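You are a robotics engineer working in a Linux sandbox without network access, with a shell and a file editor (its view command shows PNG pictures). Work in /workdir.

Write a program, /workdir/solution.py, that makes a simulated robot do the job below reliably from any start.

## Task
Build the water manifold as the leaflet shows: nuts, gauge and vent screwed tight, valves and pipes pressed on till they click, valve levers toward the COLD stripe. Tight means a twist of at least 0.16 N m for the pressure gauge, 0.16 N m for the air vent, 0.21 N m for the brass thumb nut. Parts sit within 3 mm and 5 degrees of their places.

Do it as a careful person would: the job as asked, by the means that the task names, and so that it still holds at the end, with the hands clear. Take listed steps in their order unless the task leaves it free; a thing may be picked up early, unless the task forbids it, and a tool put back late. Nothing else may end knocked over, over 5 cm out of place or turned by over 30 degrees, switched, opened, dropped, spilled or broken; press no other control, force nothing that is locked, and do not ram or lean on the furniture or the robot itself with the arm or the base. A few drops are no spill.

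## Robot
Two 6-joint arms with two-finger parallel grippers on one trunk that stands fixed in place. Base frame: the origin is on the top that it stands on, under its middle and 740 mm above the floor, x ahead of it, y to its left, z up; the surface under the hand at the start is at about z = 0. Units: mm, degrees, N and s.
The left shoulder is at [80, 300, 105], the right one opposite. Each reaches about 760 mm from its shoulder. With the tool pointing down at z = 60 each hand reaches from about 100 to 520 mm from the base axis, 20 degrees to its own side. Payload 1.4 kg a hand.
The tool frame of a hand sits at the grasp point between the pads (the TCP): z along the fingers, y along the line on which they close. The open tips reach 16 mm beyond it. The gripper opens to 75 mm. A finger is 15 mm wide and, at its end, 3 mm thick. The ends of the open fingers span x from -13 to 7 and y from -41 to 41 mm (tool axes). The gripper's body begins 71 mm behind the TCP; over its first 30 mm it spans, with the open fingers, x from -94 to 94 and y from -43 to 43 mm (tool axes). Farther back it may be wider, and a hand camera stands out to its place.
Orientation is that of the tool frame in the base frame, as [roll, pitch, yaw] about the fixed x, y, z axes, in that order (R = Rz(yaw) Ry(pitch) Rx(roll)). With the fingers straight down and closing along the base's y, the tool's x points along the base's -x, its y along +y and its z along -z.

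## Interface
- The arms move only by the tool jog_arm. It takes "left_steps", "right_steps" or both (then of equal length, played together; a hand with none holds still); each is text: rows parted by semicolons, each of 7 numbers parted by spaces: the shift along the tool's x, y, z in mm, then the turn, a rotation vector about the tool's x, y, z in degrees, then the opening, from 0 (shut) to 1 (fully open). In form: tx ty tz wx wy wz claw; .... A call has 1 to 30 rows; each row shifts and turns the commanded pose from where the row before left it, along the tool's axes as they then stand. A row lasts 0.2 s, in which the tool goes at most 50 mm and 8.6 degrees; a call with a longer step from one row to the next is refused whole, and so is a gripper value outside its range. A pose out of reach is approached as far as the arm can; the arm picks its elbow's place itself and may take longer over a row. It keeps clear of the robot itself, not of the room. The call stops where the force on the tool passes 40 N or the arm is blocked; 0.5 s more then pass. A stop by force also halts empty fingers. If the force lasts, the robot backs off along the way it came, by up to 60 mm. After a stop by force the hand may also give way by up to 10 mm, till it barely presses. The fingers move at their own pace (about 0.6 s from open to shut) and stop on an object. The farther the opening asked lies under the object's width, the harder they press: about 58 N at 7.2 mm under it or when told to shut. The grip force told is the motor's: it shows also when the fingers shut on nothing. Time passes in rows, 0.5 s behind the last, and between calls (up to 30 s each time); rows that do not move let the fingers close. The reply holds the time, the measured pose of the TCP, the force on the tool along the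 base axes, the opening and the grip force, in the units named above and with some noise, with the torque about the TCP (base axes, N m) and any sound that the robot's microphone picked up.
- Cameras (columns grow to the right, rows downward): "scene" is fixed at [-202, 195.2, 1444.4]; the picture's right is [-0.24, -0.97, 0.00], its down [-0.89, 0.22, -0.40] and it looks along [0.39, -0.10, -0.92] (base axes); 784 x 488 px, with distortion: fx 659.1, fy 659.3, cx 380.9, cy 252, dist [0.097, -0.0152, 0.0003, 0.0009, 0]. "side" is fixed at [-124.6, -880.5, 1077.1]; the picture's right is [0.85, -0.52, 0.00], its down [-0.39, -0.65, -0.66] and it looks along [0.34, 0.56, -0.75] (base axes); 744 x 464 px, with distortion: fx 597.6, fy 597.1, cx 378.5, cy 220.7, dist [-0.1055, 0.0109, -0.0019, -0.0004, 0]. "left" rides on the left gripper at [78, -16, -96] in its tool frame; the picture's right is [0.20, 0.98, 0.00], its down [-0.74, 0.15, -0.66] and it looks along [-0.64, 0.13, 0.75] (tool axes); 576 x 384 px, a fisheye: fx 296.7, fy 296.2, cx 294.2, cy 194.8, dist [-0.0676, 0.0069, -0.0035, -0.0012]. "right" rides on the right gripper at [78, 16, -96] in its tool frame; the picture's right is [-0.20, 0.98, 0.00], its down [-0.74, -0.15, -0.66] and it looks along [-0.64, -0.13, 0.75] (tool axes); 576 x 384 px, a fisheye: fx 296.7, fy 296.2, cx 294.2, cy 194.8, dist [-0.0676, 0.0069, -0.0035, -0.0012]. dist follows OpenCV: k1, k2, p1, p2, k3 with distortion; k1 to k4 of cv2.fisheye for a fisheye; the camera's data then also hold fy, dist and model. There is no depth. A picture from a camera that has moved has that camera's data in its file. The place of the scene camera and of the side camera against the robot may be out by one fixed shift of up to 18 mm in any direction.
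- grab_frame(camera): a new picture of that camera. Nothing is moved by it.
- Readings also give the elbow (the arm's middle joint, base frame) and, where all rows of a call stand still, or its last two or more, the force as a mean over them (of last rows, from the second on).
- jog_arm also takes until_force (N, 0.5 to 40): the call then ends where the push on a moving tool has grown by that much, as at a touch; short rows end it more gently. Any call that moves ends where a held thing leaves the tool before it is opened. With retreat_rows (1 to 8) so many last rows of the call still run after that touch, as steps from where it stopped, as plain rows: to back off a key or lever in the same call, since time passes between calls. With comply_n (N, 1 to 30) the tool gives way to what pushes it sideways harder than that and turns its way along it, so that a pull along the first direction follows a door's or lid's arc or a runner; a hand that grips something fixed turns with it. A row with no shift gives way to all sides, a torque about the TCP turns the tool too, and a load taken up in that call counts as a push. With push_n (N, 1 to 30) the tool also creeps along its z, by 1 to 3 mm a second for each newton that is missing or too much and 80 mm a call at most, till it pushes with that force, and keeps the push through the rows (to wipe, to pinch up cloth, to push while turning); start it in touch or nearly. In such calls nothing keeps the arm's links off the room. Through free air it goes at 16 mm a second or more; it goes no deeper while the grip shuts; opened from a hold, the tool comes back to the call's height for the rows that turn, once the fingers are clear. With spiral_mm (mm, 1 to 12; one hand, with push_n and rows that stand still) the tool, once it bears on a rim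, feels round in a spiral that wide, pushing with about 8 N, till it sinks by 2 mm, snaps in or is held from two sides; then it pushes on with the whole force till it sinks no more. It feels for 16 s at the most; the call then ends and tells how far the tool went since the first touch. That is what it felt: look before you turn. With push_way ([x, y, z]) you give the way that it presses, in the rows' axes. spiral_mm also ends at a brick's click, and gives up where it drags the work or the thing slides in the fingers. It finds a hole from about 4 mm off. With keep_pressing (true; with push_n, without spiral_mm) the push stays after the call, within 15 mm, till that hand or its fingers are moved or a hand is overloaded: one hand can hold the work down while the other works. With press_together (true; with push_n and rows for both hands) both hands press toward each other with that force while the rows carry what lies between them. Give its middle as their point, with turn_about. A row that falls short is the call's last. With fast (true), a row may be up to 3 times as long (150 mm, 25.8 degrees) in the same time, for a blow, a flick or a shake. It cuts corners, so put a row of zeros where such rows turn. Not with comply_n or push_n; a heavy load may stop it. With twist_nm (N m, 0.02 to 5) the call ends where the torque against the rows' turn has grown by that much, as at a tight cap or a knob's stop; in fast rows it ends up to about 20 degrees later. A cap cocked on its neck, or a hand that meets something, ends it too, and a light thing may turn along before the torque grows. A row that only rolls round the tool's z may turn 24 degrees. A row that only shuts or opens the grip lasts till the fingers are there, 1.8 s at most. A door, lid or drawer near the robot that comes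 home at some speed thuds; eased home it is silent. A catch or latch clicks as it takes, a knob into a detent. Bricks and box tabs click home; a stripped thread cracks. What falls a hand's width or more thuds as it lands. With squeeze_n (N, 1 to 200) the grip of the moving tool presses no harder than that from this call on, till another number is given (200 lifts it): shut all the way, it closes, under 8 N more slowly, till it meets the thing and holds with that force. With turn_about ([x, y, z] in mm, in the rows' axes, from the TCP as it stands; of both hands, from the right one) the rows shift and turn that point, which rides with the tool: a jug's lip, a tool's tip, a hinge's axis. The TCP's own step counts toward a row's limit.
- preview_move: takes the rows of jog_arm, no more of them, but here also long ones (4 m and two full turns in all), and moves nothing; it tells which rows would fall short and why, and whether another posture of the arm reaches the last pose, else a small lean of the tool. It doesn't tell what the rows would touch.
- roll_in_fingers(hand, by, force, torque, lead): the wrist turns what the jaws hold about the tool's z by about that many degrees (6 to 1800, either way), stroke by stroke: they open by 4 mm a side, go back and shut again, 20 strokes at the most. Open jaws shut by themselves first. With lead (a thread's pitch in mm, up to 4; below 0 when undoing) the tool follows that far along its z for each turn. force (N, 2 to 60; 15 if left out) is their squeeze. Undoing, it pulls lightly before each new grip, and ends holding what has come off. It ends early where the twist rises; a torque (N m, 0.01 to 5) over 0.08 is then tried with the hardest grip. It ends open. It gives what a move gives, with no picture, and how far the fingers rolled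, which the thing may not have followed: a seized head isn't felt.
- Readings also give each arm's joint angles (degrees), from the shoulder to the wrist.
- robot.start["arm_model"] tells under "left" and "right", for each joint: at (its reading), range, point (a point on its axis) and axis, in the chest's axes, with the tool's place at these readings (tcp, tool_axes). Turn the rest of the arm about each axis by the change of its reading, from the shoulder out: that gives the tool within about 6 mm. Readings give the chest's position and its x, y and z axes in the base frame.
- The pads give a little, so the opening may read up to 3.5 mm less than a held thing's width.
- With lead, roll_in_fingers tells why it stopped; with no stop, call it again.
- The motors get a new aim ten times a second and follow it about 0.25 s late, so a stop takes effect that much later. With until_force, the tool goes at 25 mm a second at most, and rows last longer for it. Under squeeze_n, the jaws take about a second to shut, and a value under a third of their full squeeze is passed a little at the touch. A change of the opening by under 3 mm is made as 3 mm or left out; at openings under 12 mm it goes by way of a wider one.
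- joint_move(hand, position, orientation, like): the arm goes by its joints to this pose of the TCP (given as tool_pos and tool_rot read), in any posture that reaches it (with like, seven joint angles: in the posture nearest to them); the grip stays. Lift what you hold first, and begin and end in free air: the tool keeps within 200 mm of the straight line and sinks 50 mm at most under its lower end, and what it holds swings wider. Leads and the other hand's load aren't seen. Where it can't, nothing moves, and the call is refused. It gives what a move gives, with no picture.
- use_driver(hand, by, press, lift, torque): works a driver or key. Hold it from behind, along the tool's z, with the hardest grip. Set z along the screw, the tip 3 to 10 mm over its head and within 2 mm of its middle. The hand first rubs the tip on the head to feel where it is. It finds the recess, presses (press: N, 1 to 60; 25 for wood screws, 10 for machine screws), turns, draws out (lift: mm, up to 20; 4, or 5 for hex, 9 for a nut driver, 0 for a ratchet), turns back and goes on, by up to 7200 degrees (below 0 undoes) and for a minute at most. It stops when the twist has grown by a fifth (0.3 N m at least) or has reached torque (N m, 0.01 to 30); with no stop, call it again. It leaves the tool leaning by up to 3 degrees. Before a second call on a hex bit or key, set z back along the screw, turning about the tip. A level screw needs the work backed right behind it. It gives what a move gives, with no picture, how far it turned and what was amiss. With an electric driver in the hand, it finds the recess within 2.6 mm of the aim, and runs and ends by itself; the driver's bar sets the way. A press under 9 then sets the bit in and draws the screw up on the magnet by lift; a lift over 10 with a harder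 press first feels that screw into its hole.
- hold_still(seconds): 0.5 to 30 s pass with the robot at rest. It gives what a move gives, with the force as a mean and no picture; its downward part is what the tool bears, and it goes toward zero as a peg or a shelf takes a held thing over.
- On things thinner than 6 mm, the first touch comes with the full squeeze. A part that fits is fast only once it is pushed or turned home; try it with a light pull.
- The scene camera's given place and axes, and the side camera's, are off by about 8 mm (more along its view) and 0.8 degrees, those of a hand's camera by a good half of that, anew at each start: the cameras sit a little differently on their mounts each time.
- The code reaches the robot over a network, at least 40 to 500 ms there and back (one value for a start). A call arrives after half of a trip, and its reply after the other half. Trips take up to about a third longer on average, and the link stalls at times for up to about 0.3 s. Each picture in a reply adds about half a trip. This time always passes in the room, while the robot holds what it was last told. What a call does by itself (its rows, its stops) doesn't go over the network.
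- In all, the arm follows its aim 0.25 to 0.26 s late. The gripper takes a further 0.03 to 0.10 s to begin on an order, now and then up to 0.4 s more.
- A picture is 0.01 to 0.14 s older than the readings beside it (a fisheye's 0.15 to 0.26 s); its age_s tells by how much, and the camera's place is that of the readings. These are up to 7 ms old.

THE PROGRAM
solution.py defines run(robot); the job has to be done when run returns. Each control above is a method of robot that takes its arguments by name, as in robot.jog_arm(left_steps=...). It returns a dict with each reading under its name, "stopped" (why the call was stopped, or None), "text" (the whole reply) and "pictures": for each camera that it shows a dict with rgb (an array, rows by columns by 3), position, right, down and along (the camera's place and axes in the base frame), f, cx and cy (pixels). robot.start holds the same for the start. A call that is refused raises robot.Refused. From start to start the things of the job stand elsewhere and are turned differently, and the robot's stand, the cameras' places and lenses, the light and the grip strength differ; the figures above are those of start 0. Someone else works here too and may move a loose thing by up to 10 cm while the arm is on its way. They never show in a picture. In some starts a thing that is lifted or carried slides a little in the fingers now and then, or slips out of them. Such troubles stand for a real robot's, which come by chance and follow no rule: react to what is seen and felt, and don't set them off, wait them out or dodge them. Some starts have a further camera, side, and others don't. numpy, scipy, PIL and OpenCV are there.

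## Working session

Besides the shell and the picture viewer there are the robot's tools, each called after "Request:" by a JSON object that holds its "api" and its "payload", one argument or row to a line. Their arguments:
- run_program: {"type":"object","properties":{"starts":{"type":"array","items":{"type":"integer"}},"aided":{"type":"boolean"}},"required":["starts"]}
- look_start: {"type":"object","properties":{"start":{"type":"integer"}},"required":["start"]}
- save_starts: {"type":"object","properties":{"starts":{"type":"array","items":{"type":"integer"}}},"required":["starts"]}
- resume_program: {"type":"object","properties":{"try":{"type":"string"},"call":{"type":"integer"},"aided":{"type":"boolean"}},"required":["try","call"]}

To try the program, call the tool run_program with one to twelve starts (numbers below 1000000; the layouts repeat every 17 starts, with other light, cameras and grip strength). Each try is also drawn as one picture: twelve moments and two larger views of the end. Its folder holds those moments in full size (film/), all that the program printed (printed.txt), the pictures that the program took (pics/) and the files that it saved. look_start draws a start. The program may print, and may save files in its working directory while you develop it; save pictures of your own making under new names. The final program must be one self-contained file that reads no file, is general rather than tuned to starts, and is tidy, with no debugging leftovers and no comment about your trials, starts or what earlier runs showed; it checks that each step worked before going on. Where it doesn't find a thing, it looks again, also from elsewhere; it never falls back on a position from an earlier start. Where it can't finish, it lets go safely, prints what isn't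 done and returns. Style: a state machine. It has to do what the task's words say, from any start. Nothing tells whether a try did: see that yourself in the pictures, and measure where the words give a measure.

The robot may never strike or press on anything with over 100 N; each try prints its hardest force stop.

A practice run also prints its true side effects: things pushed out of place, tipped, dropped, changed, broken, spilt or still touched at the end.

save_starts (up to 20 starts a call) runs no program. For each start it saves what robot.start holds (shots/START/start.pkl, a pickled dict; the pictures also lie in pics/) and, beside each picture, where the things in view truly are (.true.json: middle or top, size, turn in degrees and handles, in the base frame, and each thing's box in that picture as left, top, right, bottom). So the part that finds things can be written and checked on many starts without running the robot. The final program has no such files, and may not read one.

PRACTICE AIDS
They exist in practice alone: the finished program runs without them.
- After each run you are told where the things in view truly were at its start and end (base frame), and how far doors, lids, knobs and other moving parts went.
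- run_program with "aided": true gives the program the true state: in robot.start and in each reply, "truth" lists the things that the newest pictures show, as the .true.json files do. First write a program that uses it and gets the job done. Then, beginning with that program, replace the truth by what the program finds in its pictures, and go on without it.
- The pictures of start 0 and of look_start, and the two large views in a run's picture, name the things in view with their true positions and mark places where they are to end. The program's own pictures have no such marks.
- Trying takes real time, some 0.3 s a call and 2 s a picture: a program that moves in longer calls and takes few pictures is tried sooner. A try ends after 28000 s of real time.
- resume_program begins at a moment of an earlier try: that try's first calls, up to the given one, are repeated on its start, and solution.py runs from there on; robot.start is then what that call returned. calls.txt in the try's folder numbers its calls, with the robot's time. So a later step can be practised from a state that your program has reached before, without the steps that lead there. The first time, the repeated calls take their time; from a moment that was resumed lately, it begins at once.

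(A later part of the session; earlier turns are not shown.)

```bash
cd /workdir; cat src/02_arm.py src/06_hand.py
```

```text
# -------------------------------------------------------------------------------- kinematics

SIDE = {"left": 1, "right": -1}
LIMITS = np.array([[-148, 173], [-88, 118], [17, 175], [-88, 88], [2, 178], [-118, 118]], float)
UPPER_ARM, FOREARM, FOREARM_BEND = 264.0, np.hypot(245, 60), np.degrees(np.arctan2(60, 245))
WRIST_LINK = 73.9
TOOL = np.array([44.0, 0.0, 166.3])
MAST = np.array([-15.0, 0.0])
HOME = np.array([0.0, 25.0, 75.0, 81.0, 90.0, 0.0])
LINK_MASSES = ((1, 1.3, (0, 0, 130)), (2, 1.0, (-50, 0, 130)), (3, 0.45, (0, 0, 50)),
               (4, 0.4, (0, 0, 20)), (5, 0.75, (5, 0, 75)))


def shoulder(side):
    return np.array([60.0, 300.0 * side, 105.0])


def link_frames(side, q):
    """The poses of the six links and of the tool."""
    q = np.moveaxis(np.asarray(q, float), -1, 0)
    steps = (shift(*shoulder(side)) @ turn("z", -side * q[0]),
             shift(20) @ turn("y", q[1]),
             shift(z=UPPER_ARM) @ turn("y", q[2]),
             shift(-60, 0, 245) @ turn("y", q[3]),
             shift(z=WRIST_LINK) @ turn("x", -side * (q[4] - 90)),
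             turn("z", -side * q[5]),
             shift(*TOOL))
    return list(itertools.accumulate(steps, np.matmul))


def forward(side, q):
    return link_frames(side, q)[-1]


def inverse(side, T):
    """The joint angles for tool poses; NaN where they are well out of reach."""
    wrist = T[..., :3, 3] - T[..., :3, :3] @ TOOL - shoulder(side)
    azimuth = heading(wrist)
    R = turn("z", -azimuth) @ T
    lean = -np.degrees(np.arcsin(np.clip(R[..., 1, 2], -1, 1)))
    pitch = np.arctan2(R[..., 0, 2], R[..., 2, 2]) % (2 * np.pi)
    roll = heading((turn("x", -lean) @ turn("y", -np.degrees(pitch)) @ R)[..., 0])
    r = norm(wrist[..., :2]) - 20 - WRIST_LINK * np.sin(pitch)
    h = wrist[..., 2] - WRIST_LINK * np.cos(pitch)
    cosine = (r * r + h * h - UPPER_ARM ** 2 - FOREARM ** 2) / (2 * UPPER_ARM * FOREARM)
    bend = np.arccos(np.where(np.abs(cosine) < 1.05, np.clip(cosine, -1, 1), np.nan))
    q2 = np.degrees(np.arctan2(r, h)
                    - np.arctan2(FOREARM * np.sin(bend), UPPER_ARM + FOREARM * np.cos(bend)))
    q3 = np.degrees(bend) + FOREARM_BEND
    return np.stack([-side * azimuth, q2, q3, np.degrees(pitch) - q2 - q3,
                     90 - side * lean, -side * roll], -1)


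def margin(q):
    """How far the joints are from their nearest limit."""
    return np.nan_to_num(np.minimum(q - LIMITS[:, 0], LIMITS[:, 1] - q).min(-1), nan=-99.0)


def joint_axes(side, frames):
    signs = (-side, 1, 1, 1, -side, -side)
    return np.array([s * F[:3, k] for F, k, s in zip(frames, (2, 1, 1, 1, 0, 2), signs)])


def jacobian(side, q, point):
    """How a point of the tool moves (m) and turns when each joint turns by 1 rad."""
    frames = link_frames(side, q)
    axes, pivots = joint_axes(side, frames), np.array([F[:3, 3] for F in frames[:6]])
    return np.c_[np.cross(axes, (apply(frames[6], point) - pivots) / 1000), axes]


def gravity_torque(side, q):
    frames = link_frames(side, q)
    axes, pivots = joint_axes(side, frames), np.array([F[:3, 3] for F in frames[:6]])
    torque = np.zeros(6)
    for link, mass, centre in LINK_MASSES:
        arm = (apply(frames[link], centre) - pivots)[:link + 1] / 1000
        torque[:link + 1] += 9.81 * mass * (arm[:, 1] * -axes[:link + 1, 0]
                                            + arm[:, 0] * axes[:link + 1, 1])
    return torque


class Arm:
    """An arm as it truly is: its joints' zeros, its stand and its tool's length are a little off."""

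    USUAL = np.array([-0.15, 0.25, -0.2, 0, -0.2, 0.15, 0, 0.8, 1.8, 0, -0.65, -1.4])
    SPREAD = np.array([0.35, 0.6, 0.45, 2.3, 0.8, 1.8, 1.5, 1.2, 1.5, 0.4, 0.55, 0.7])
    FLEX = np.array([0, 0.02, 0.13, 0, 0, 0])
    PLAY = np.array([0.13, 0, 0, 0.14, 0.14, 0.14])

    def __init__(self, side, errors=USUAL):
        self.side, self.tip = side, shift(z=errors[11])
        self.zeros = errors[:6] + self.sag(HOME, 0.0)
        tilt = turned_about(shoulder(side), np.r_[errors[9:11], 0])
        astray = tilt @ forward(side, HOME + self.zeros) @ self.tip - forward(side, HOME)
        self.stand = shift(*(errors[6:9] * [1, side, 1] - astray[:3, 3])) @ tilt
        self.offsets, self.wariness = errors[:6], 0.0

    def sag(self, q, slack):
        """How far the links lie from their motors; slack is the first joint's, from -1 to 1."""
        torque = gravity_torque(self.side, q)
        return self.FLEX * torque + self.PLAY * np.r_[slack, np.tanh(torque[1:] / 0.1)]

    def frames(self, q):
        """World poses of the links and the tool for many joint readings, good for planning."""
        return [self.stand @ F for F in link_frames(self.side, q + self.zeros)]

    def solve(self, T):
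        """Joint readings for many world poses of the tool, good for planning."""
        return inverse(self.side, inv(self.stand) @ T @ inv(self.tip)) - self.zeros

    def room(self, q):
        """How far the joints are from their nearest limit, or the wrist from meeting the forearm."""
        return np.fmin(margin(q), 92.5 - self.offsets[3] - 0.1 * q[..., 1] - q[..., 3])

    def reach(self, T):
        return self.room(self.solve(T))

    def tool(self, q, slack=0.0):
        return self.stand @ forward(self.side, q + self.offsets + self.sag(q, slack)) @ self.tip

    def exact(self, T, slack=0.0):
        q = self.solve(T)
        return q + self.zeros - self.offsets - self.sag(q, slack)


# ------------------------------------------------------------------------------------- hands

FULL_OPENING = 75
FRICTION_LEAD = np.array([0.25, 0.49, 0.52, 0.38, 0.36, 0.39])
DOWNWARD = np.array([1.0, 1.0, 1.0, -1.0, 1.0, 1.0])
STIFFNESS = np.radians([80.0, 80.0, 80.0, 10.0, 10.0, 10.0])
MOST_DROOP = np.array([0.8, 1.4, 1.8, 1.8, 1.2, 1.0])
RUN_UP = np.array([6.0, 4.0, 2.7, 1.3, 0.5, 0.0])


class Setback(Exception):
    """A step did not come off; the state machine looks again and starts that part anew."""


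class Astray(Setback):
    """The plate is not where it was."""


class Hand:
    """One arm with its gripper and camera."""

    def __init__(self, robot, name):
        self.robot, self.name, self.side = robot, name, SIDE[name]
        self.arm, self.opening, self.slack = Arm(self.side), FULL_OPENING, 0.0
        self.reply, self.rested, self.clicks, self.calibrated = robot.start, True, 0, False
        self.aim, self.adrift = self.read_pose(), False
        self.q = inverse(self.side, self.aim)
        self.carry(0.0, np.zeros(3))
        picture = robot.start["pictures"][name]
        self.mount, self.tone = inv(self.aim) @ given_pose(picture), wood_tone([picture["rgb"]])
        self.lens = View(picture, self.mount, self.tone)
        self.blind = self.lens.mask([(gripper_solids(FULL_OPENING), np.eye(4))], 6).astype(np.uint8)

    def reading(self, what):
        return self.reply[f"{self.name}_{what}"]

    def read_pose(self):
        T = shift(*self.reading("tool_pos"))
        T[:3, :3] = Rotation.from_euler("xyz", self.reading("tool_rot"), degrees=True).as_matrix()
        return T

    @property
    def tool(self):
        return self.arm.tool(self.q, self.slack)

    @property
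    def width(self):
        return float(self.reading("grip_width"))

    def carry(self, weight, centre):
        """Allows from now on for a weight that hangs at a point of the tool."""
        self.weight, self.centre, self.droop, self.strain = weight, centre, np.zeros(6), np.zeros(6)

    def strain_for(self, q, force, point):
        """How far the soft joints' aims must lie beyond them to exert a force at a point of the tool."""
        return jacobian(self.side, q + self.arm.zeros, point)[:, :3] @ force / STIFFNESS

    def allowance(self, q):
        return self.droop + self.strain_for(q, UP * self.weight, self.centre)

    def note(self, reply):
        self.reply = reply
        q = inverse(self.side, self.read_pose())
        moved, self.q = q - self.q, q
        self.slack = float(np.clip(self.slack - moved[0] / Arm.PLAY[0], -1, 1))
        heard = reply["text"].partition("heard:")[2].partition("\n")[0]
        self.clicks += "snap" in heard or "click" in heard

    def rows(self, poses):
        """The text that takes the commanded pose through these read poses."""
        steps = [np.r_[untwist(inv(A) @ B), self.opening / FULL_OPENING]
                 for A, B in itertools.pairwise([self.aim, *poses])]
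        return "; ".join(" ".join(f"{value:.4f}" for value in step) for step in steps)

    def play(self, poses, rest=False, **options):
        """Runs through read poses, and tells why that stopped early, if it did."""
        poses, self.rested = np.array([*poses, *[poses[-1]] * 2 * rest]), False
        for some in (poses[first:first + 30] for first in range(0, len(poses), 30)):
            steps = {f"{self.name}_steps": self.rows(some)}
            try:
                if self.huddled(some) and "fall short" in self.robot.preview_move(**steps)["text"]:
                    self.arm.wariness += 4
                    raise Setback(f"the {self.name} arm would meet the robot")
                reply = self.robot.jog_arm(**steps, **options)
            except self.robot.Refused as refusal:
                raise Setback(f"a move of the {self.name} arm was refused") from refusal
            self.aim = some[-1]
            self.note(reply)
            if reply["stopped"]:
                self.aim, self.strain, self.adrift = self.read_pose(), np.zeros(6), True
                return reply["stopped"]
            if "out of reach" in reply["text"]:
                self.anchor()
                return "it is out of reach"
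        self.rested = rest
        return None

    def huddled(self, poses):
        """Whether the tool moves close to the robot's own body."""
        places = poses[:, :3, 3]
        near = min(norm(places - shoulder(self.side)).min(), norm(places[:, :2] - MAST).min() + 50) < 230
        return near and max(gap(self.aim, poses[-1])) > 3

    def anchor(self):
        """Makes sure of the commanded pose again, which the robot has changed on its own."""
        self.aim, self.strain, self.adrift = self.read_pose(), np.zeros(6), True
        with contextlib.suppress(self.robot.Refused):
            self.note(self.robot.joint_move(hand=self.name, position=self.reading("tool_pos"),
                                            orientation=self.reading("tool_rot"), like=self.reading("joint angles")))
            self.adrift = False

    def set_opening(self, opening):
        self.opening = opening
        self.play([self.aim])

    def paced(self, q, speeds):
        """Read poses along a close-set joint path, one a row, at speeds in mm a row."""
        T = forward(self.side, q)
        step = inv(T[:-1]) @ T[1:]
        turns = np.degrees(Rotation.from_matrix(step[:, :3, :3]).magnitude())
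        along = np.r_[0, np.cumsum(np.maximum(norm(step[:, :3, 3]), 4.6 * turns) + 1e-6)]
        limits = np.broadcast_to(speeds, len(q)).astype(float)
        limits[[0, -1]] = 10.0
        speeds = np.sqrt((limits ** 2 + 36 * np.abs(along[:, None] - along)).min(1))
        rows = np.r_[0, np.cumsum(np.diff(along) / speeds[1:])]
        marks = np.linspace(0, rows[-1], int(rows[-1]) + 2)[1:]
        return list(forward(self.side, np.stack([np.interp(marks, rows, joint) for joint in q.T], 1)))

    def follow(self, waypoints, roomy, speed=80.0):
        """Moves along a joint path, at that speed where the given test finds room and slowly elsewhere."""
        goal = waypoints[-1]
        way = np.sign(goal - next((q for q in waypoints[::-1] if travel_cost(q, goal) > 1), goal))
        q = close_set([inverse(self.side, self.aim), *waypoints[1:-1],
                       goal + way * FRICTION_LEAD + self.allowance(goal)])
        self.strain = np.zeros(6)
        stopped = self.play(self.paced(q, np.where(roomy(q), speed, 24.0)), rest=True, fast=True)
        distance, angle = gap(forward(self.side, self.q), forward(self.side, goal))
        if not stopped and (self.adrift or distance > 20 or angle > 6):
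            self.anchor()
        if stopped or distance > 20 or angle > 6:
            raise Setback(f"the {self.name} arm did not get there: {stopped or 'it fell short'}")

    def joints_for(self, goal, slack):
        wanted = self.arm.exact(goal, slack)
        if self.arm.room(wanted) < 0:
            raise Setback(f"the {self.name} arm does not reach")
        return wanted

    def steer(self, aims, **options):
        """Runs through joint aims, one a row, with rows put in between where they lie too far apart."""
        aims = np.clip(aims, LIMITS[:, 0] + 0.3, LIMITS[:, 1] - 0.3)
        rows, before = [], inverse(self.side, self.aim)
        for q in aims:
            distance, angle = gap(forward(self.side, before), forward(self.side, q))
            count = int(max(distance / 42, angle / 8.2) / (2.5 if options.get("fast") else 1)) + 1
            rows += list(np.linspace(before, q, count + 1)[1:])
            before = q
        return self.play(list(forward(self.side, np.array(rows))), **options)

    def glide(self, goal, mm=8.0, **options):
        """Takes the tool straight to a world pose, so many mm a row, and tells why it stopped early."""
        wanted = self.joints_for(goal, self.slack)
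        change, held = wanted - self.q, inverse(self.side, self.aim) - self.strain
        lead, still = np.sign(change) * FRICTION_LEAD + self.allowance(wanted), self.q + self.allowance(wanted)
        moving, self.strain = np.abs(change) > 0.25, np.zeros(6)
        held = np.clip(held, still - FRICTION_LEAD, still + FRICTION_LEAD)
        start, end = (forward(self.side, np.where(moving, q + lead, held)) for q in (self.q, wanted))
        move = untwist(inv(start) @ end)
        count = int(max(norm(move[:3]) / mm, norm(move[3:]) / 4)) + 1
        poses = np.array([start @ twist(move * k / count) for k in range(1, count + 1)])
        return self.steer(inverse(self.side, poses), **options)

    def exert(self, forces, point, **options):
        """Bears on what the tool touches with these forces, one a row, without turning."""
        base = inverse(self.side, self.aim) - self.strain
        strains = np.array([self.strain_for(self.q, force, point) for force in forces])
        self.strain = strains[-1]
        return self.steer(base + strains, **options)

    def relax(self):
        """Lets the joints' aims come to where the joints are, so that nothing springs on opening."""
        self.strain = np.zeros(6)
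        self.steer(np.linspace(inverse(self.side, self.aim), self.q, 3)[1:])

    def sweep(self, tools, push=0.0, **options):
        """Lets the fingers come to their opening, then runs through world poses, pushing down."""
        q = np.array([self.joints_for(T, 0.0) for T in tools])
        aims = q + np.sign(np.gradient(q, axis=0)) * FRICTION_LEAD + self.droop
        aims += [self.strain_for(posture, -UP * push, np.zeros(3)) for posture in q]
        self.strain = np.zeros(6)
        return self.steer([inverse(self.side, self.aim), *aims[1:], q[-1] + self.droop], **options)

    def settle(self, goal, within):
        """Comes to a pose with a slow run-up of all joints, which friction upsets least."""
        wanted = self.joints_for(goal, -1.0)
        for _ in range(2):
            path = wanted + self.allowance(wanted) + DOWNWARD * FRICTION_LEAD * (1 - RUN_UP[:, None])
            path = np.clip(path, LIMITS[:, 0] + 0.3, LIMITS[:, 1] - 0.3)
            lead_in = self.paced(close_set([inverse(self.side, self.aim), path[0]]), 30.0)
            if self.play(lead_in + list(forward(self.side, path))):
                raise Setback(f"the {self.name} hand met something")
            miss = self.tool[:3, 3] - goal[:3, 3]
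            if norm(miss * [1, 1, 0.4]) < within:
                return
            learnt = np.array([0.3, 0.6, 0.6, 0.6, 0.4, 0.4]) * (wanted - self.q)
            self.droop = np.clip(self.droop + learnt, -MOST_DROOP, MOST_DROOP)
        if norm(miss[:2]) > 5:
            self.droop = np.zeros(6)
            self.anchor()
            raise Setback(f"the {self.name} hand does not come to rest where it should")

    def picture(self):
        if not self.rested:
            self.play([self.aim])
        return self.robot.grab_frame(camera=self.name)["pictures"][self.name]

    def view_of(self, picture, q, slack):
        tool = self.arm.tool(q, slack)
        view = View(picture, tool @ self.mount, self.tone)
        view.cover = [(gripper_solids(round(self.width)), tool), *arm_bodies(self.side, q)[:2]]
        return view

    def coverage(self, q, points):
        """For each of many postures, how well the camera makes out parts at these points."""
        cameras = self.arm.frames(q)[-1] @ self.mount
        uv = self.lens.pixel(apply(inv(cameras), points))
        shows = self.lens.inside(uv, 20) & (sample(self.blind, uv) == 0)
        return shows * sight_value(cameras[:, None, :3, 3], points)

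    def find_mount(self, pictures):
        """Places the camera on the hand by the open fingers, which stand still in its pictures."""
        self.tone = wood_tone([p["rgb"] for p in pictures])
        steady = np.mean([p["rgb"] for p in pictures], 0).astype(np.uint8)
        view = View({**pictures[0], "rgb": steady}, self.mount, self.tone)
        light = np.log(steady[..., 1] + 4.0)
        dark = sigmoid((np.percentile(light[200:300, 120:460], 30) + 0.3 - light) / 0.08)
        view.set_colours(np.eye(7)[WOOD] * (1 - dark[..., None]) + np.eye(7)[BLACK] * dark[..., None])
        fingers = fit(view, gripper_solids(FULL_OPENING), np.eye(4), belief(np.eye(4), 4, 0.5),
                      reaches=(20, 12, 8, 5, 3, 2, 2))
        if fingers.score > 0.6:
            self.mount = inv(fingers.pose) @ self.mount
        return fingers.score > 0.6


class Calibration:
    """A Kalman filter over the errors of both arms and the plate's place, fed with plate views."""

    def __init__(self, hands, plate):
        self.hands = hands
        self.state = np.r_[Arm.USUAL, Arm.USUAL, plate[:2, 3], heading(plate[:3, 0])]
        self.covariance = np.diag(np.r_[Arm.SPREAD, Arm.SPREAD, 50, 50, 10] ** 2)

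    @staticmethod
    def plate_of(state):
        return shift(*state[24:26]) @ turn("z", state[26])

    @property
    def plate(self):
        return self.plate_of(self.state)

    def loosen(self, mm, degrees, plate=None):
        """Allows for the plate having been moved."""
        self.covariance[24:, 24:] += np.diag([mm, mm, degrees]) ** 2
        if plate is not None:
            self.state[24:] = np.r_[plate[:2, 3], heading(plate[:3, 0])]

    def update(self, hand, q, slack, view, found):
        first = 12 * self.hands.index(hand)
        used = np.r_[first:first + 12, 24:27]
        measured = inv(view.pose) @ found.pose

        def miss(state):
            camera = Arm(hand.side, state[first:first + 12]).tool(q, slack) @ hand.mount
            return untwist(inv(self.plate_of(state)) @ camera @ measured)

        lever = np.eye(6)
        lever[:3, 3:] = np.radians(np.cross(inv(measured)[:3, 3], np.eye(3)).T)
        noise = (np.linalg.inv(found.information + np.eye(6) * 1e-4)
                 + lever @ np.diag([0.45] * 3 + [0.13] * 3) ** 2 @ lever.T)
        state, steps = self.state, np.eye(27)
        for _ in range(3):
            error, J = miss(state), np.zeros((6, 27))
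            J[:, used] = np.stack([(miss(state + 0.01 * steps[k]) - error) * 100 for k in used], 1)
            spread = J @ self.covariance @ J.T + noise
            surprise = error + J @ (self.state - state)
            if surprise @ np.linalg.solve(spread, surprise) > 40:
                self.loosen(3, 1)
                spread = J @ self.covariance @ J.T + noise
            gain = self.covariance @ J.T @ np.linalg.inv(spread)
            state = self.state - gain @ surprise
        if surprise @ np.linalg.solve(spread, surprise) > 100:
            return False
        self.state, self.covariance = state, self.covariance - gain @ spread @ gain.T
        for k, each in enumerate(self.hands):
            each.arm = Arm(each.side, state[12 * k:12 * k + 12])
        return True


def sight_value(eye, points):
    """How well parts at these points of the table can be made out from a camera's place."""
    distance = norm(points - eye)
    return np.clip((eye[..., 2] / distance - 0.45) / 0.3, 0, 1) * np.clip((620 - distance) / 220, 0, 1)


def viewpoints(arm, target, distance):
    """Postures whose camera sees a point between the fingertips, and how steeply each looks down."""
    yaw, tilt, way = grid(range(-180, 180, 15), (0, 12, 24, 36, 50, 65), range(-90, 91, 30)).T
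    outward = heading(np.asarray(target) - shoulder(arm.side))
    T = turn("z", outward + way) @ turn("y", 180 - tilt) @ turn("z", yaw)
    sight = T[:, :3, :3] @ unit([-0.43, 0.1 * arm.side, 0.9])
    T[:, :3, 3] = target - sight * distance - T[:, :3, :3] @ [78, -16 * arm.side, -96]
    return arm.solve(T), angle_between(sight, -UP)
```

```bash
cd /workdir; cat src/09_planning.py; cat src/05_terrain.py
```

```text
# -------------------------------------------------------------------- choosing grips and stops

NEVER = 1e6
WIDE_GAP, NARROW_GAP = 20, 10
GRIP_SLACK, STOP_COST = 2.0, 16.0
SKEWS = np.array([0 * UP, *(yaw * UP + roll for yaw in (-24, -12, 0, 12, 24) for roll in (0 * UP, *ring(13, 0, 6)))])
FINGERTIP = np.array([0.5, 0.0, 16.0])


def tilt_of(tools):
    return angle_between(tools[..., :3, 2], -UP)


def top_of(kind, poses):
    return apply(poses, kind.hull)[..., 2].max(-1)


def opening_for(width, room):
    return min(round(width + room), FULL_OPENING)


def lifted(tools, by):
    """Tool poses moved up the way that keeps a part between the fingers."""
    closing = tools[..., :3, 1]
    way = unit(UP - closing * closing[..., 2:]) * np.asarray(by)[..., None]
    return shift(*np.moveaxis(way, -1, 0)) @ tools


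def leaned(arm, tools):
    """Tool poses leaned outward a little, where the arm would not reach them otherwise."""
    poses = tools.reshape(-1, 4, 4).copy()
    across = np.cross(UP, unit((poses[:, :3, 3] - shoulder(arm.side)) * [1, 1, 0]))
    short = np.arange(len(poses))
    for _ in range(4):
        short = short[arm.reach(poses[short]) < 3]
        if len(short):
            poses[short, :3, :3] = (Rotation.from_rotvec(-3.5 * across[short], degrees=True).as_matrix()
                                    @ poses[short, :3, :3])
    return poses.reshape(tools.shape)


def hovering(arm, tools, tops):
    """Poses above tool poses in which the fingertips are clear of parts of these heights."""
    return leaned(arm, lifted(tools, np.clip(tops + 8 - apply(tools, [FINGERTIP])[..., 0, 2], 18, 45)))


def pose_costs(terrain, tools, widths, tops, straight):
    """How awkward it is to open and shut the fingers round parts at many tool poses.

    From there the tool has to rise by the length straight without leaning, and on over the part's top.
    """
    shape, tools, arm = tools.shape[:-2], tools.reshape(-1, 4, 4), terrain.arm
    costs = np.full(len(tools), NEVER)
    index = np.flatnonzero((tools[:, 2, 2] < -0.4) & (np.abs(tools[:, 2, 1]) < 0.86))
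    index = index[arm.reach(tools[index]) > 2.5]
    tools, widths, tops = tools[index], *(np.broadcast_to(each, shape).ravel()[index] for each in (widths, tops))
    q = arm.solve(tools)
    room = np.minimum(arm.room(q), arm.reach(lifted(tools, straight)))
    reached = (room > 2.5) & (arm.reach(hovering(arm, tools, tops)) > 2.5)
    for width in np.unique(widths):
        k = np.flatnonzero(reached & (widths == width))
        k = k[terrain.admits(q[k], opening_for(width, NARROW_GAP), TIGHT)]
        costs[index[k]] = (8 * ~terrain.admits(q[k], opening_for(width, WIDE_GAP), TIGHT)
                           + 4 * ~terrain.admits(q[k], opening_for(width, WIDE_GAP), NEAR)
                           + 8 * np.exp(-room[k] / 6) + 14 * np.exp((14 - q[k, 2]) / 20)
                           + (0.3 + arm.wariness / 8) * np.maximum(q[k, 2] - 125, 0)
                           + tilt_of(tools[k]) / 12 + np.interp(np.abs(tools[k, 2, 1]), (0, 0.3, 0.4), (0, 3.6, 40)))
    return costs.reshape(shape)


def widest_opening(terrain, tool, width, rooms=(WIDE_GAP, 15, NARROW_GAP, 7)):
    """As wide an opening round a part as its surroundings allow."""
    q = terrain.arm.solve(tool[None])
    return opening_for(width, next((room for room in rooms if terrain.admits(q, opening_for(width, room), TIGHT)[0]),
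                                   rooms[-1]))


def longest_arc(terrain, seat, hold, width, top, straight):
    """The longest clockwise sweep of a hold round the axis of a seat: its first angle and its span."""
    angles = np.arange(0, -720, -5.0)
    tools = seat @ turn("z", angles) @ hold
    free = pose_costs(terrain, tools, width, top, straight) < NEVER
    free[1:] &= np.abs(np.diff(terrain.arm.solve(tools)[:, 5])) < 30
    spans = [5.0 * (np.argmin(np.r_[free[first:], False]) - 1) for first in range(72)]
    return angles[np.argmax(spans)], max(spans)


def exposure(bench, places):
    """How far places lie out toward the table's edges, off which a part that slips might roll."""
    x, y, used = places[..., 0], places[..., 1], CHART[bench.chart.stood_on][:, 1]
    return np.max([170 - x, used.min() + 60 - y, y - used.max() + 60], 0).clip(0)


def pinches(kind, pose, chance, count=2000):
    """Makeshift grips on any two spots of a part that face apart: tool poses, widths, and how unsafe they are."""
    points, normals = apply(pose, kind.skin.points), kind.skin.normals @ pose[:3, :3].T
    spots = chance.choice(np.flatnonzero(np.abs(normals[:, 2]) < 0.75), count)
    closing = unit(normals[spots] + chance.normal(0, 0.12, (count, 3)))
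    tools = (shift(*points[spots].T) @ turn("z", heading(closing) - 90) @ turn("x", angle_between(closing, -UP) - 90)
             @ turn("y", chance.uniform(125, 235, count))
             @ shift(chance.uniform(-3, 4, count), 0, chance.uniform(-13, -2, count)))
    x, y, z = np.moveaxis(apply(inv(tools), points), -1, 0)
    levels, fronts, _, backs, *_ = np.array(FINGER_SECTIONS)[::-1].T
    between = (z < FINGERTIP[2]) & (x < np.interp(z, levels, fronts)) & (x > np.interp(z, levels, backs))
    touches = []
    for s in (-1, 1):
        out = np.where(between, s * y, -1e3)
        weights = np.exp((out - out.max(1)[:, None]) / 0.6)
        facing = (s * tools[:, :3, 1] @ normals.T * (weights > 0.2)).max(1)
        touches.append([out.max(1), np.average(x, 1, weights), np.average(z, 1, weights), facing])
    one, other = np.array(touches)
    widths, askew, depth = one[0] + other[0], norm((one - other)[1:3].T), FINGERTIP[2] - np.maximum(one, other)[2]
    tools = tools @ shift(y=(other - one)[0] / 2)
    ok = ((np.abs(widths - 35) < 27) & (askew < 2 + 0.12 * widths) & (depth > 3) & (np.minimum(one, other)[3] > 0.85)
          & (apply(tools, [FINGERTIP])[:, 0, 2] > points[:, 2].min() - 4))
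    costs = askew + 12 * np.exp((3 - depth) / 2.5) + 0.15 * norm(tools[:, :3, 3] - apply(pose, kind.middle))
    return tools[ok], widths[ok].round(), costs[ok]


def stops_for(bench, part, stances):
    """Many pairs of a pose in which to let go of a part and of the rest it comes to, and the room round each.

    The stances are such pairs at the table's origin.
    """
    kind, empty = part.kind, bench.heights([part])[::CHART_STEP, ::CHART_STEP] < 1
    clean, speckled = (cv2.distanceTransform(np.pad(empty & bench.chart.bare(lax), 1).astype(np.uint8), cv2.DIST_L2, 5)
                       for lax in (False, True))
    room = np.maximum(clean, np.minimum(speckled, 2))[1:-1, 1:-1] * CHART_STEP * CELL

    def room_round(points):
        return room[tuple(index // CHART_STEP for index in cells(points[..., :2]))].min(-1)

    places = CHART[::2, ::2].reshape(-1, 3)
    places = places[(np.abs(shoulder_range(places) - 340) < 170) & (exposure(bench, places) < 85)]
    appeal = -0.12 * norm(places - bench.plate[:3, 3]) - 0.04 * norm(places - part.centre)
    appeal -= 0.1 * exposure(bench, places)
    rest, level = kind.resting(part.pose)
    stops = [[turned_about(part.centre, yaw * UP) @ rest] * 2 for yaw in range(0, 360 * bool(level), 30)]
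    for stop in np.array(stances):
        footprint = thinned(apply(stop[0], kind.hull) * [1, 1, 0], kind.radius / 12)
        yaws = np.arange(0, 1 if kind.round and abs(stop[0, 2, 2]) > 0.99 else 360, 15 if kind.radius > 100 else 30)
        for spin in turn("z", yaws):
            spare = room_round(places[:, None] + apply(spin, footprint))
            merit = np.where(spare > 12, np.minimum(spare, 70) + appeal, -np.inf)
            for _ in range(24):
                if merit.max() > -np.inf:
                    place = places[merit.argmax()]
                    stops.append(shift(*place) @ spin @ stop)
                    merit[norm(places - place) < 60] = -np.inf
    stops = np.array(stops).reshape(-1, 2, 4, 4)
    spare = room_round(apply(stops[:, 0], kind.hull))
    return stops[spare > 12], spare[spare > 12]


@dataclass
class Plan:
    """A hand and its hold on a part, in one of the part's equal frames. A makeshift only serves to get it clear."""
    hand: Hand
    symmetry: np.ndarray
    hold: np.ndarray
    width: float
    skew: np.ndarray
    makeshift: bool


class Route:
    """The cheapest chain of grips, and of stops on the table between them, from a part to its seat.

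    A bold route pays no heed to small parts that lie in the fingers' way, and may brush other things.
    """

    def __init__(self, bench, hands, part, step, bold=False):
        self.bench, self.hands, self.part, self.kind, self.step = bench, hands, part, part.kind, step
        self.bold = bold
        self.terrains = {hand: self.terrain(hand) for hand in hands}
        self.seat = bench.plate @ step.seat
        self.finish = {hand: self.seat_costs(hand, self.kind.grips, self.kind.widths).min(0)
                       + self.kind.grip_costs / 2 for hand in hands}
        self.onward, self.stops = dict(self.finish), None

    def terrain(self, hand):
        ignored = [part for part in self.bench.loose if part is self.part or self.bold and part.kind in SMALL_KINDS]
        return Terrain((self.bench.heights(ignored) - 4 * self.bold).clip(0), hand.arm, 0.0)

    def costs(self, hand, poses, holds, widths, straight=8.0):
        """For each pose of the part, each of its symmetries and each hold: how awkward that hold is there."""
        found = [np.zeros((0, len(self.kind.symmetries), len(holds)))]
        batch = max(1, 12000 // (len(self.kind.symmetries) * len(holds)))
        for some in (poses[first:first + batch] for first in range(0, len(poses), batch)):
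            tools = some[:, None, None] @ self.kind.symmetries[:, None] @ holds
            found.append(self.tool_costs(hand, tools, widths, top_of(self.kind, some)[:, None, None], straight))
        return np.concatenate(found)

    def tool_costs(self, hand, tools, widths, tops, straight):
        """How awkward tool poses are, the more so where something has gone amiss before."""
        costs = pose_costs(self.terrains[hand], tools, widths, tops, straight)
        for failed, tool in self.bench.mishaps:
            same_spot = norm(apply(tools - tool, [FINGERTIP])[..., 0, :]) < 10
            costs += 8 * (same_spot & (np.abs(tools[..., :3, 1] @ tool[:3, 1]) > 0.95))
            if failed is hand:
                costs += 10 * (np.abs((tools - tool)[..., :3, :]) < (0.25, 0.25, 0.25, 15)).all((-1, -2))
        return costs

    def grip_costs(self, hand, poses, straight=8.0):
        return self.costs(hand, poses, self.kind.grips, self.kind.widths, straight) + self.kind.grip_costs / 2

    def seat_costs(self, hand, holds, widths, above=np.eye(4)):
        costs = self.costs(hand, (above @ self.seat)[None], holds, widths, self.step.joint.entry + 6)[0]
        tilts = tilt_of(self.seat @ self.kind.symmetries[:, None] @ holds)
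        if self.step.joint.way == "screw":
            return np.max([np.roll(costs, k, 0) for k in range(3)], 0) + 0.9 * tilts
        if self.step.joint.way == "press":
            return costs + (0.25 if self.kind.round else 2.0) * np.maximum(tilts - 15, 0)
        return costs

    def add_stops(self, stances=None):
        """Works out what it costs to go on from each stop, and from each grip by way of up to three stops."""
        self.stops, room = stops_for(self.bench, self.part, stances or self.kind.stops)
        cramped = 14.0 * (room < 22) + 0.1 * exposure(self.bench, self.stops[:, 0, :3, 3])
        toppled = np.abs(self.stops[:, 0] - self.stops[:, 1]).max((1, 2)) > 0.01
        puts = {hand: self.grip_costs(hand, self.stops[:, 0]).min(1) for hand in self.hands}
        takes = {hand: puts[hand].copy() for hand in self.hands}
        for hand in self.hands:
            takes[hand][toppled] = self.grip_costs(hand, self.stops[toppled, 1]).min(1) + 10
        for _ in range(3):
            self.stop_values = STOP_COST + cramped + np.min(
                [(takes[hand] + self.onward[hand]).min(1) for hand in self.hands], 0)
            self.onward = {hand: np.minimum(self.finish[hand],
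                                            (puts[hand] + self.stop_values[:, None]).min(0, initial=NEVER))
                           for hand in self.hands}

    def pick(self, busy):
        """The plan for taking the part with one of its proper grips, or None."""
        for skews in (SKEWS[:1], SKEWS[:len(SKEWS) if self.kind in SMALL_KINDS else 1]):
            poses = np.array([self.part.askew(skew) for skew in skews])
            here = np.array([self.grip_costs(hand, poses, draw_of(self.part)) + 2 * (hand is not busy)
                             + norm(skews * [2, 2, 1])[:, None, None] for hand in self.hands])
            if here.min() < NEVER and self.stops is None and self.totals(here).min() > 2 * STOP_COST:
                self.add_stops()
            totals = self.totals(here)
            if totals.min() < NEVER:
                k, skew, symmetry, grip = np.unravel_index(totals.argmin(), totals.shape)
                return Plan(self.hands[k], self.kind.symmetries[symmetry], self.kind.grips[grip],
                            self.kind.widths[grip], skews[skew], skew > 0)
        return None

    def totals(self, here):
        return here + np.array([self.onward[hand] for hand in self.hands])[:, None, None]

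    def pinch(self):
        """The plan for taking a part that lies badly in any way at all, or None. The fingers may have to brush by."""
        part, top, chance = self.part, top_of(self.kind, self.part.pose), np.random.default_rng(self.part.failures)
        tools, widths, unsafe = map(np.concatenate, zip(*(pinches(self.kind, part.pose, chance) for _ in range(10))))
        for leeway, narrower, fewest in ((0.0, 0, 10), (0.0, 3, 10), (CELL, 3, 3), (2 * CELL, 3, 1)):
            self.bench.leeway = leeway
            self.terrains = {hand: self.terrain(hand) for hand in self.hands}
            costs = unsafe + [np.maximum(*(self.tool_costs(hand, tools, widths - less, top, draw_of(part))
                                           for less in (narrower, NARROW_GAP - 2))) for hand in self.hands]
            if (costs < NEVER).sum() >= fewest:
                k, best = np.unravel_index(costs.argmin(), costs.shape)
                return Plan(self.hands[k], np.eye(4), inv(part.pose) @ tools[best], widths[best], 0 * UP, True)
        self.bench.leeway = 0.0
        return None

    def put(self, hand, grasp, width, seat_allowed=True):
        """Where to take the held part: a stop, or None for its seat, and the symmetry to do that in.

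        If it cannot be laid down in a proper way, it is laid down as it hangs. With no place for it at all,
        the symmetry is None too.
        """
        hold = (inv(grasp) @ shift(z=-GRIP_SLACK))[None]
        stop, symmetry = self.best_place(hand, hold, width, seat_allowed)
        if symmetry is None:
            hanging = hand.tool @ grasp
            stance = on_table(self.kind.solids, shift(*-apply(hanging, self.kind.middle)) @ hanging)
            self.add_stops([(stance, self.kind.resting(stance)[0])])
            stop, symmetry = self.best_place(hand, hold, width, seat_allowed)
        return stop, symmetry

    def best_place(self, hand, hold, width, seat_allowed):
        """A part that sits deeper in the fingers than was meant is let go a little above the table."""
        options = [(NEVER, None, None)]
        for above in shift(z=np.array([0, 2, 4, 7, 10])):
            if seat_allowed:
                costs = self.seat_costs(hand, hold, width, above)[:, 0]
                options.append((costs.min(), None, self.kind.symmetries[costs.argmin()]))
            if self.stops is None and options[-1][0] > 1.6 * STOP_COST:
                self.add_stops()
            if self.stops is not None and len(self.stops):
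                costs = (self.costs(hand, above @ self.stops[:, 0], hold, width)[..., 0]
                         + np.minimum(self.stop_values, NEVER / 2)[:, None])
                k, symmetry = np.unravel_index(costs.argmin(), costs.shape)
                options.append((costs.min(), (above @ self.stops[k, 0], self.stops[k, 1]),
                                self.kind.symmetries[symmetry]))
            best = min(options, key=lambda option: option[0])
            if best[0] < NEVER / 4:
                break
        return best[1:]


def drag_stroke(bench, arm, part):
    """Tool poses in which shut fingers, laid flat over a far part, draw it a free way toward the arm, or None."""
    way, tilt, roll, beyond = grid((0, -15, 15, -30, 30), (45, 50, 55, 60), (-90, 90), (14, 6, -2, -10)).T
    frames = shift(*part.centre[:2]) @ turn("z", heading(part.centre - shoulder(arm.side)) + way)
    poses, path = inv(frames) @ part.pose, frames[:, None] @ shift(np.arange(0, -101, -10))
    tips = shift(apply(poses, part.kind.hull)[..., 0].max(-1) + beyond, 0, 6)
    tools = path @ (tips @ turn("y", 180 - tilt) @ turn("z", roll) @ shift(*-FINGERTIP))[:, None]
    heights, q = bench.heights([part]), arm.solve(tools)
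    free = Terrain(heights, arm, 0.0).admits(q.reshape(-1, 6), 0, TIGHT).reshape(q.shape[:2]) & (q[..., 2] > 25)
    free &= (heights[cells(apply(path @ poses[:, None], part.kind.hull)[..., :2])] < 1).all(-1)
    lengths = np.cumprod(free, 1).sum(1)
    best = np.argmax(8 * lengths + beyond - 0.3 * np.abs(way) - 0.5 * tilt)
    return tools[best, :lengths[best]] if lengths[best] > 3 else None


def draw_of(part):
    """How far a part has to be drawn straight up before it is free."""
    return 38.0 if part.hole else 8.0


# ------------------------------------------------------------------- obstacles and free paths

CELL = 2.5
CORNER = np.array([-250.0, -1100.0])
MAP_SHAPE = (440, 840)
TALL = 2000.0
TIGHT, NEAR, WIDE, ROOMY = range(4)
MARGINS = (2.5, 7.5, 15.0, 45.0)
HEADROOM = (1.5, 1.5, 10.0, 35.0)
PARKED = np.array([0.0, -35.0, 95.0, -15.0, 90.0, 0.0])
BODY_POINTS = np.vstack([
    grid((-96, -74), (-42, -21, 0, 21, 42), (-51,)), grid((-50, -27, -4), (-42, -21, 0, 21, 42), (-62,)),
    grid((-96, -4), (-42, 0, 42), (-80, -102)), ring(32, -125, 8, (-44, 0)), ring(32, -160, 8, (-44, 0)),
    grid((15, 35, 55), (-12, 12), (-94,)), grid((72, 94), (-30, -10, 10, 30), (-91, -122))])
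BODY_BERTHS, FINGER_BERTH = np.interp(BODY_POINTS[:, 0], (-70, -4, 15), (72, 65, 48)), 44.0


def cells(xy):
    """Row and column of places in the maps."""
    index = ((xy - CORNER) / CELL + 0.5).astype(np.int32)
    return (np.clip(index[..., 0], 0, MAP_SHAPE[0] - 1), np.clip(index[..., 1], 0, MAP_SHAPE[1] - 1))


def map_places():
    return np.moveaxis(np.indices(MAP_SHAPE), 0, -1) * CELL + CORNER


def grown(heights, by):
    square, cross = np.ones((3, 3), np.uint8), cv2.getStructuringElement(cv2.MORPH_CROSS, (3, 3))
    for k in range(round(by / CELL)):
        heights = cv2.dilate(heights, square if k % 2 else cross)
    return heights


def height_map(bodies):
    pieces = [apply(T, piece) for solids, T in bodies for solid in solids for piece in solid.pieces]
    heights = np.zeros(MAP_SHAPE, np.float32)
    for P in sorted(pieces, key=lambda P: P[:, 2].max()):
        corners = ((P[:, 1::-1] - CORNER[::-1]) / CELL).round().astype(np.int32)
        cv2.fillConvexPoly(heights, cv2.convexHull(corners), max(float(P[:, 2].max()), 0.0))
    return heights


@functools.cache
def finger_points(opening):
    """Points all over both fingers, close enough together that no part fits between them."""
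    points = []
    for s in (-1, 1):
        corners = finger_corners(opening, s)
        for a, b, count in zip(corners, corners[1:], (1, 2, 1, 2, 2)):
            for section in np.linspace(a, b, count, endpoint=False):
                front, edge, back, _ = section
                steps = int(norm(edge - back) / 13) + 2
                points += [front, *np.linspace(edge, back, steps)]
        points += list(np.linspace(*corners[-1, 1:3], 5))
    return np.array(points)


class Terrain:
    """How high everything stands that one arm has to keep clear of.

    Long ways are to stay above the floor, for what has not been seen or has been moved since.
    """

    def __init__(self, heights, arm, floor):
        self.arm, self.maps = arm, []
        heights = heights.copy()
        self.add_column(heights, shoulder(-arm.side), 76)
        self.add_column(heights, MAST, 58)
        self.links = grown(heights, MARGINS[ROOMY])
        self.add_column(self.links, MAST, 66 + MARGINS[ROOMY])
        self.add_column(heights, shoulder(arm.side), 55, 110.0)
        for before, now in itertools.pairwise((0,) + MARGINS[:ROOMY]):
            heights = grown(heights, now - before)
            self.maps.append(heights)
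        self.maps[WIDE:] = np.maximum(heights, floor), np.maximum(self.links, floor)

    @staticmethod
    def add_column(heights, place, radius, top=TALL):
        row, column = cells(np.asarray(place, float)[:2])
        cv2.circle(heights, (int(column), int(row)), round(radius / CELL), top, -1)

    def clear(self, points, level):
        floor = self.maps[level][cells(points[..., :2])] + HEADROOM[level]
        return (points[..., 2] >= floor).all(-1)

    def admits(self, q, opening, level, load=None):
        """Which of many postures leave room for the arm, its fingers and the points it carries."""
        ok = self.arm.room(q) > 1.0
        frames = self.arm.frames(q[ok])
        elbow, wrist, roll, tool = frames[2], frames[3], frames[5], frames[6] @ self.arm.tip
        links = np.concatenate([apply(elbow, [(0, 0, 0), (-60, 0, 80), (-60, 0, 160)]),
                                apply(wrist, [(0, 0, 0)]), apply(roll, [(0, 0, 0)])], -2)
        body = apply(tool, BODY_POINTS)
        body[..., 2] -= np.minimum(0.06 * body[..., 2], 4)
        free = self.clear(links, ROOMY) & self.clear(body, max(level, NEAR))
        points = finger_points(opening) if load is None else np.vstack([finger_points(opening), load])
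        free[free] = self.clear(apply(tool[free], points), level)
        folded = free & (norm(tool[:, :3, 3] - shoulder(self.arm.side)) < 420)
        near = apply(inv(frames[1][folded]) @ tool[folded], np.vstack([BODY_POINTS, points]))
        near[..., 2] -= near[..., 2].clip(0, UPPER_ARM)
        berths = np.r_[BODY_BERTHS, np.full(len(points), FINGER_BERTH)] + self.arm.wariness
        free[folded] = (norm(near) > berths).all(-1)
        ok[ok] = free
        return ok


def raised(q, by, drawn_in=0.0):
    """The posture with the shoulder leaned back, which lifts the hand."""
    lifted = q + np.array([0, -by - drawn_in, drawn_in, 0, 0, 0])
    return np.clip(lifted, LIMITS[:, 0] + 3, LIMITS[:, 1] - 3) if by or drawn_in else q


JOINT_SWEEP = np.array([8.0, 8.0, 7.0, 4.5, 3.5, 3.0])


def travel_cost(a, b):
    return norm((a - b) * JOINT_SWEEP)


def close_set(waypoints):
    return np.vstack([np.linspace(a, b, int(travel_cost(a, b) / 6) + 3)
                      for a, b in itertools.pairwise(waypoints)])


def ways_up(arm, q):
    """Postures above a given one: straight up where the arm can, else leaning out or drawn back."""
    side, tool = arm.side, forward(arm.side, q)
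    across = np.cross(UP, unit((tool[:3, 3] - shoulder(side)) * [1, 1, 0]))
    found = [q]
    for height in (25, 50, 85, 130, 190):
        options = inverse(side, np.array([shift(z=height) @ turned_about(tool[:3, 3], -lean * across) @ tool
                                          for lean in (0, 5, 10, 18, 30)]))
        found += list(options[arm.room(options) > 2][:1])
    return found + [raised(q, *lift) for lift in ((8, 0), (18, 0), (32, 0), (48, 0), (12, 20), (25, 35))]


def find_path(terrain, start, goal, opening, load=None, may_escape=True):
    """Joint waypoints from start to goal, or None. Margins narrow only close to both ends."""
    for zones in (((70, 1e9, WIDE), (35, 70, NEAR), (12, 35, TIGHT)),
                  ((170, 1e9, WIDE), (80, 170, NEAR), (25, 80, TIGHT))):
        path = search_path(terrain, start, goal, opening, load, zones)
        if path is not None:
            return path
    above = ways_up(terrain.arm, start)[2]
    if may_escape and not terrain.admits(start[None], opening, WIDE, load)[0]:
        path = find_path(terrain, above, goal, opening, load, False)
    return path and [start, *path]


def search_path(terrain, start, goal, opening, load, zones):
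    known = {}

    def free(a, b):
        key = (a.tobytes(), b.tobytes())
        if key not in known:
            q = np.linspace(a, b, int(travel_cost(a, b) / 12) + 2)
            away = np.minimum(travel_cost(q, start), travel_cost(q, goal))
            known[key] = all(terrain.admits(q[(away > low) & (away <= high)], opening, level, load).all()
                             for low, high, level in zones)
        return known[key]

    def cost(path):
        return sum(travel_cost(a, b) for a, b in itertools.pairwise(path))

    exits = [q for q in ways_up(terrain.arm, start) if free(start, q)]
    entries = [q for q in ways_up(terrain.arm, goal) if free(q, goal)]
    for path in sorted(([start, a, b, goal] for a in exits for b in entries), key=cost):
        if free(path[1], path[2]):
            return path
    chance = np.random.default_rng(len(known))
    stops = np.clip(raised((start + goal) / 2, 25) + chance.normal(0, 1, (400, 6)) * [30, 25, 30, 30, 30, 60],
                    LIMITS[:, 0] + 3, LIMITS[:, 1] - 3)
    stops = stops[terrain.admits(stops, opening, WIDE, load)]
    for stop in sorted(stops, key=lambda q: cost([start, q, goal]))[:60]:
        before = next((a for a in exits if free(a, stop)), None)
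        after = None if before is None else next((b for b in entries if free(stop, b)), None)
        if after is not None:
            return [start, before, stop, after, goal]
    return None
```

```bash
cd /workdir; ls runs | tail -n 30; cat tools/t103.py; cat tools/lg.py | head -n 80; cat tools/ed.py; cat build.py; cat tools/all.sh
```

```text
020_start306
020_start307
020_start308
020_start309
020_start310
020_start311
021_start320
021_start321
021_start322
021_start323
021_start324
021_start325
021_start326
021_start327
021_start328
021_start329
021_start330
021_start331
022_start340
022_start341
022_start342
022_start343
022_start344
022_start345
022_start347
022_start349
022_start352
022_start353
022_start355
022_start356
from lg import *
run,t0,t1=sys.argv[1],float(sys.argv[2]),float(sys.argv[3])
for e in each(run,'trace'):
    if t0<=e['t']<=t1:
        aim=e['aim']; r=e['r']
        a=aim if np.shape(aim)!=(6,) else aim
        print(round(e['t'],1),e['hand'][0],e['by'][-2:],'tool',e['tool'][:3,3].round(1),'hd',round(heading(e['tool'][:3,1])),'q',e['q'].round(0),'aim-q',(np.asarray(aim)-e['q']).round(1) if np.shape(aim)==(6,) else '','w',r['grip_width'],'F',r['wrist_force'],(e['stopped'] or '')[:50],[x[:60] for x in e['text']][:2])
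from tr import *
import os
KINDS={k.name:k for k in [PLATE,CLAMP,NUT,GAUGE,VENT,*BARS.values(),*VALVES.values(),*PIPES.values()]}
def folder(n): return f'/workdir/off/{n}' if isinstance(n,int) else glob.glob(f'/workdir/runs/{n}')[0]
def each(n,f='log'):
    with open(folder(n)+f'/{f}.pkl','rb') as fh:
        while True:
            try: yield pickle.load(fh)
            except EOFError: return
def entry(n,k): return next(e for e in each(n) if e['n']==k)
def at(n,t): return [e for e in each(n) if e['t']<=t+.5][-1]
class Rb: pass
def crew_of(e,layout=0,walls=None):
    r=Rb(); r.start=start(layout%17); C=Fitter(r); B=C.bench; B.plate,B.rack=e['plate'],e['rack']; C.floor=48.
    B.loose=[Part(KINDS[k],T,q,h) for k,T,q,h in e['loose']]
    for s,x in zip(B.steps,e['steps']): s.placed,s.fast,s.turned=x
    if e.get('chart') is not None: B.chart.seen,B.chart.wood,B.chart.ridges,B.chart.stood_on=[np.asarray(x,float) for x in e['chart'][:3]]+[e['chart'][3]>0]
    for h in C.hands:
        h.q=PARKED
        if e.get('errors') is not None: h.arm=Arm(h.side,e['errors'][12*(h.side<0):][:12])
        if h.name==e['hand']: h.q,h.slack,h.mount,h.tone,C.busy=e['q'],e['slack'],e['mount'],e['tone'],h; h.reply=dict(h.reply); h.reply[h.name+'_grip_width']=e['width']
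    return C
def shown(e,s=1.5,crop=None,extra=(),only=None):
    v=vw(e); C=crew_of(e); last={}
    for name,T,sc,cnt in e['bodies']:
        if sc>.3 and (only is None or name in only): last[name,tuple((T[:2,3]/25).round())]=(KINDS[name].solids if name in KINDS else C.bench.assembly(),T)
    return over(v,list(last.values())+list(extra),s,crop)
def topmap(C,marks=()):
    H=C.bench.heights(); im=cv2.applyColorMap(np.clip(H*2.5,0,255).astype(np.uint8),cv2.COLORMAP_TURBO)[...,::-1].copy(); im[H<1]=np.where(np.kron(C.bench.chart.bare(),np.ones((4,4)))[H<1,None],200,120)
    for p in [shoulder(1),shoulder(-1),*marks]: r,c=cells(np.asarray(p)[:2]); cv2.circle(im,(int(c),int(r)),4,(255,0,255),2)
    return im[::-1,::-1]
def sub(p,a,b,n=1):
    import glob
    p=glob.glob('/workdir/src/'+p+'*')[0] if not p.startswith('/') else p; s=open(p).read(); assert a in s,(p,a); open(p,'w').write(s.replace(a,b) if n==0 else s.replace(a,b,n))
def cut(p,a,b,new):
    import glob
    p=glob.glob('/workdir/src/'+p+'*')[0] if not p.startswith('/') else p; s=open(p).read(); i=s.index(a); j=s.index(b,i) if b else len(s); open(p,'w').write(s[:i]+new+s[j:])
import glob,sys
def build(extra=(),out='/workdir/solution.py'):
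    s=''.join(open(f).read() for f in sorted(glob.glob('/workdir/src/[0-9]*.py'))+list(extra))
    open(out,'w').write(s)
if __name__=='__main__':
    build(out='/workdir/tools/S.py')
    if len(sys.argv)>1: build([] if sys.argv[1]=='final' else ['/workdir/exp/'+a+'.py' for a in sys.argv[1:]])
#!/bin/bash
# all.sh JOBS FLAG starts...   (runs the program as built with 'lab' only)
j=$1; f=$2; shift 2; cd /workdir/tools; mkdir -p ../off; cat ../src/[0-9]*.py ../exp/lab.py > ../off/prog.py
printf '%s\n' "$@" | xargs -P $j -I{} sh -c "PROG=/workdir/off/prog.py nice -n 19 timeout 3000 python world.py {} $f > ../off/{}.out 2>&1"
```

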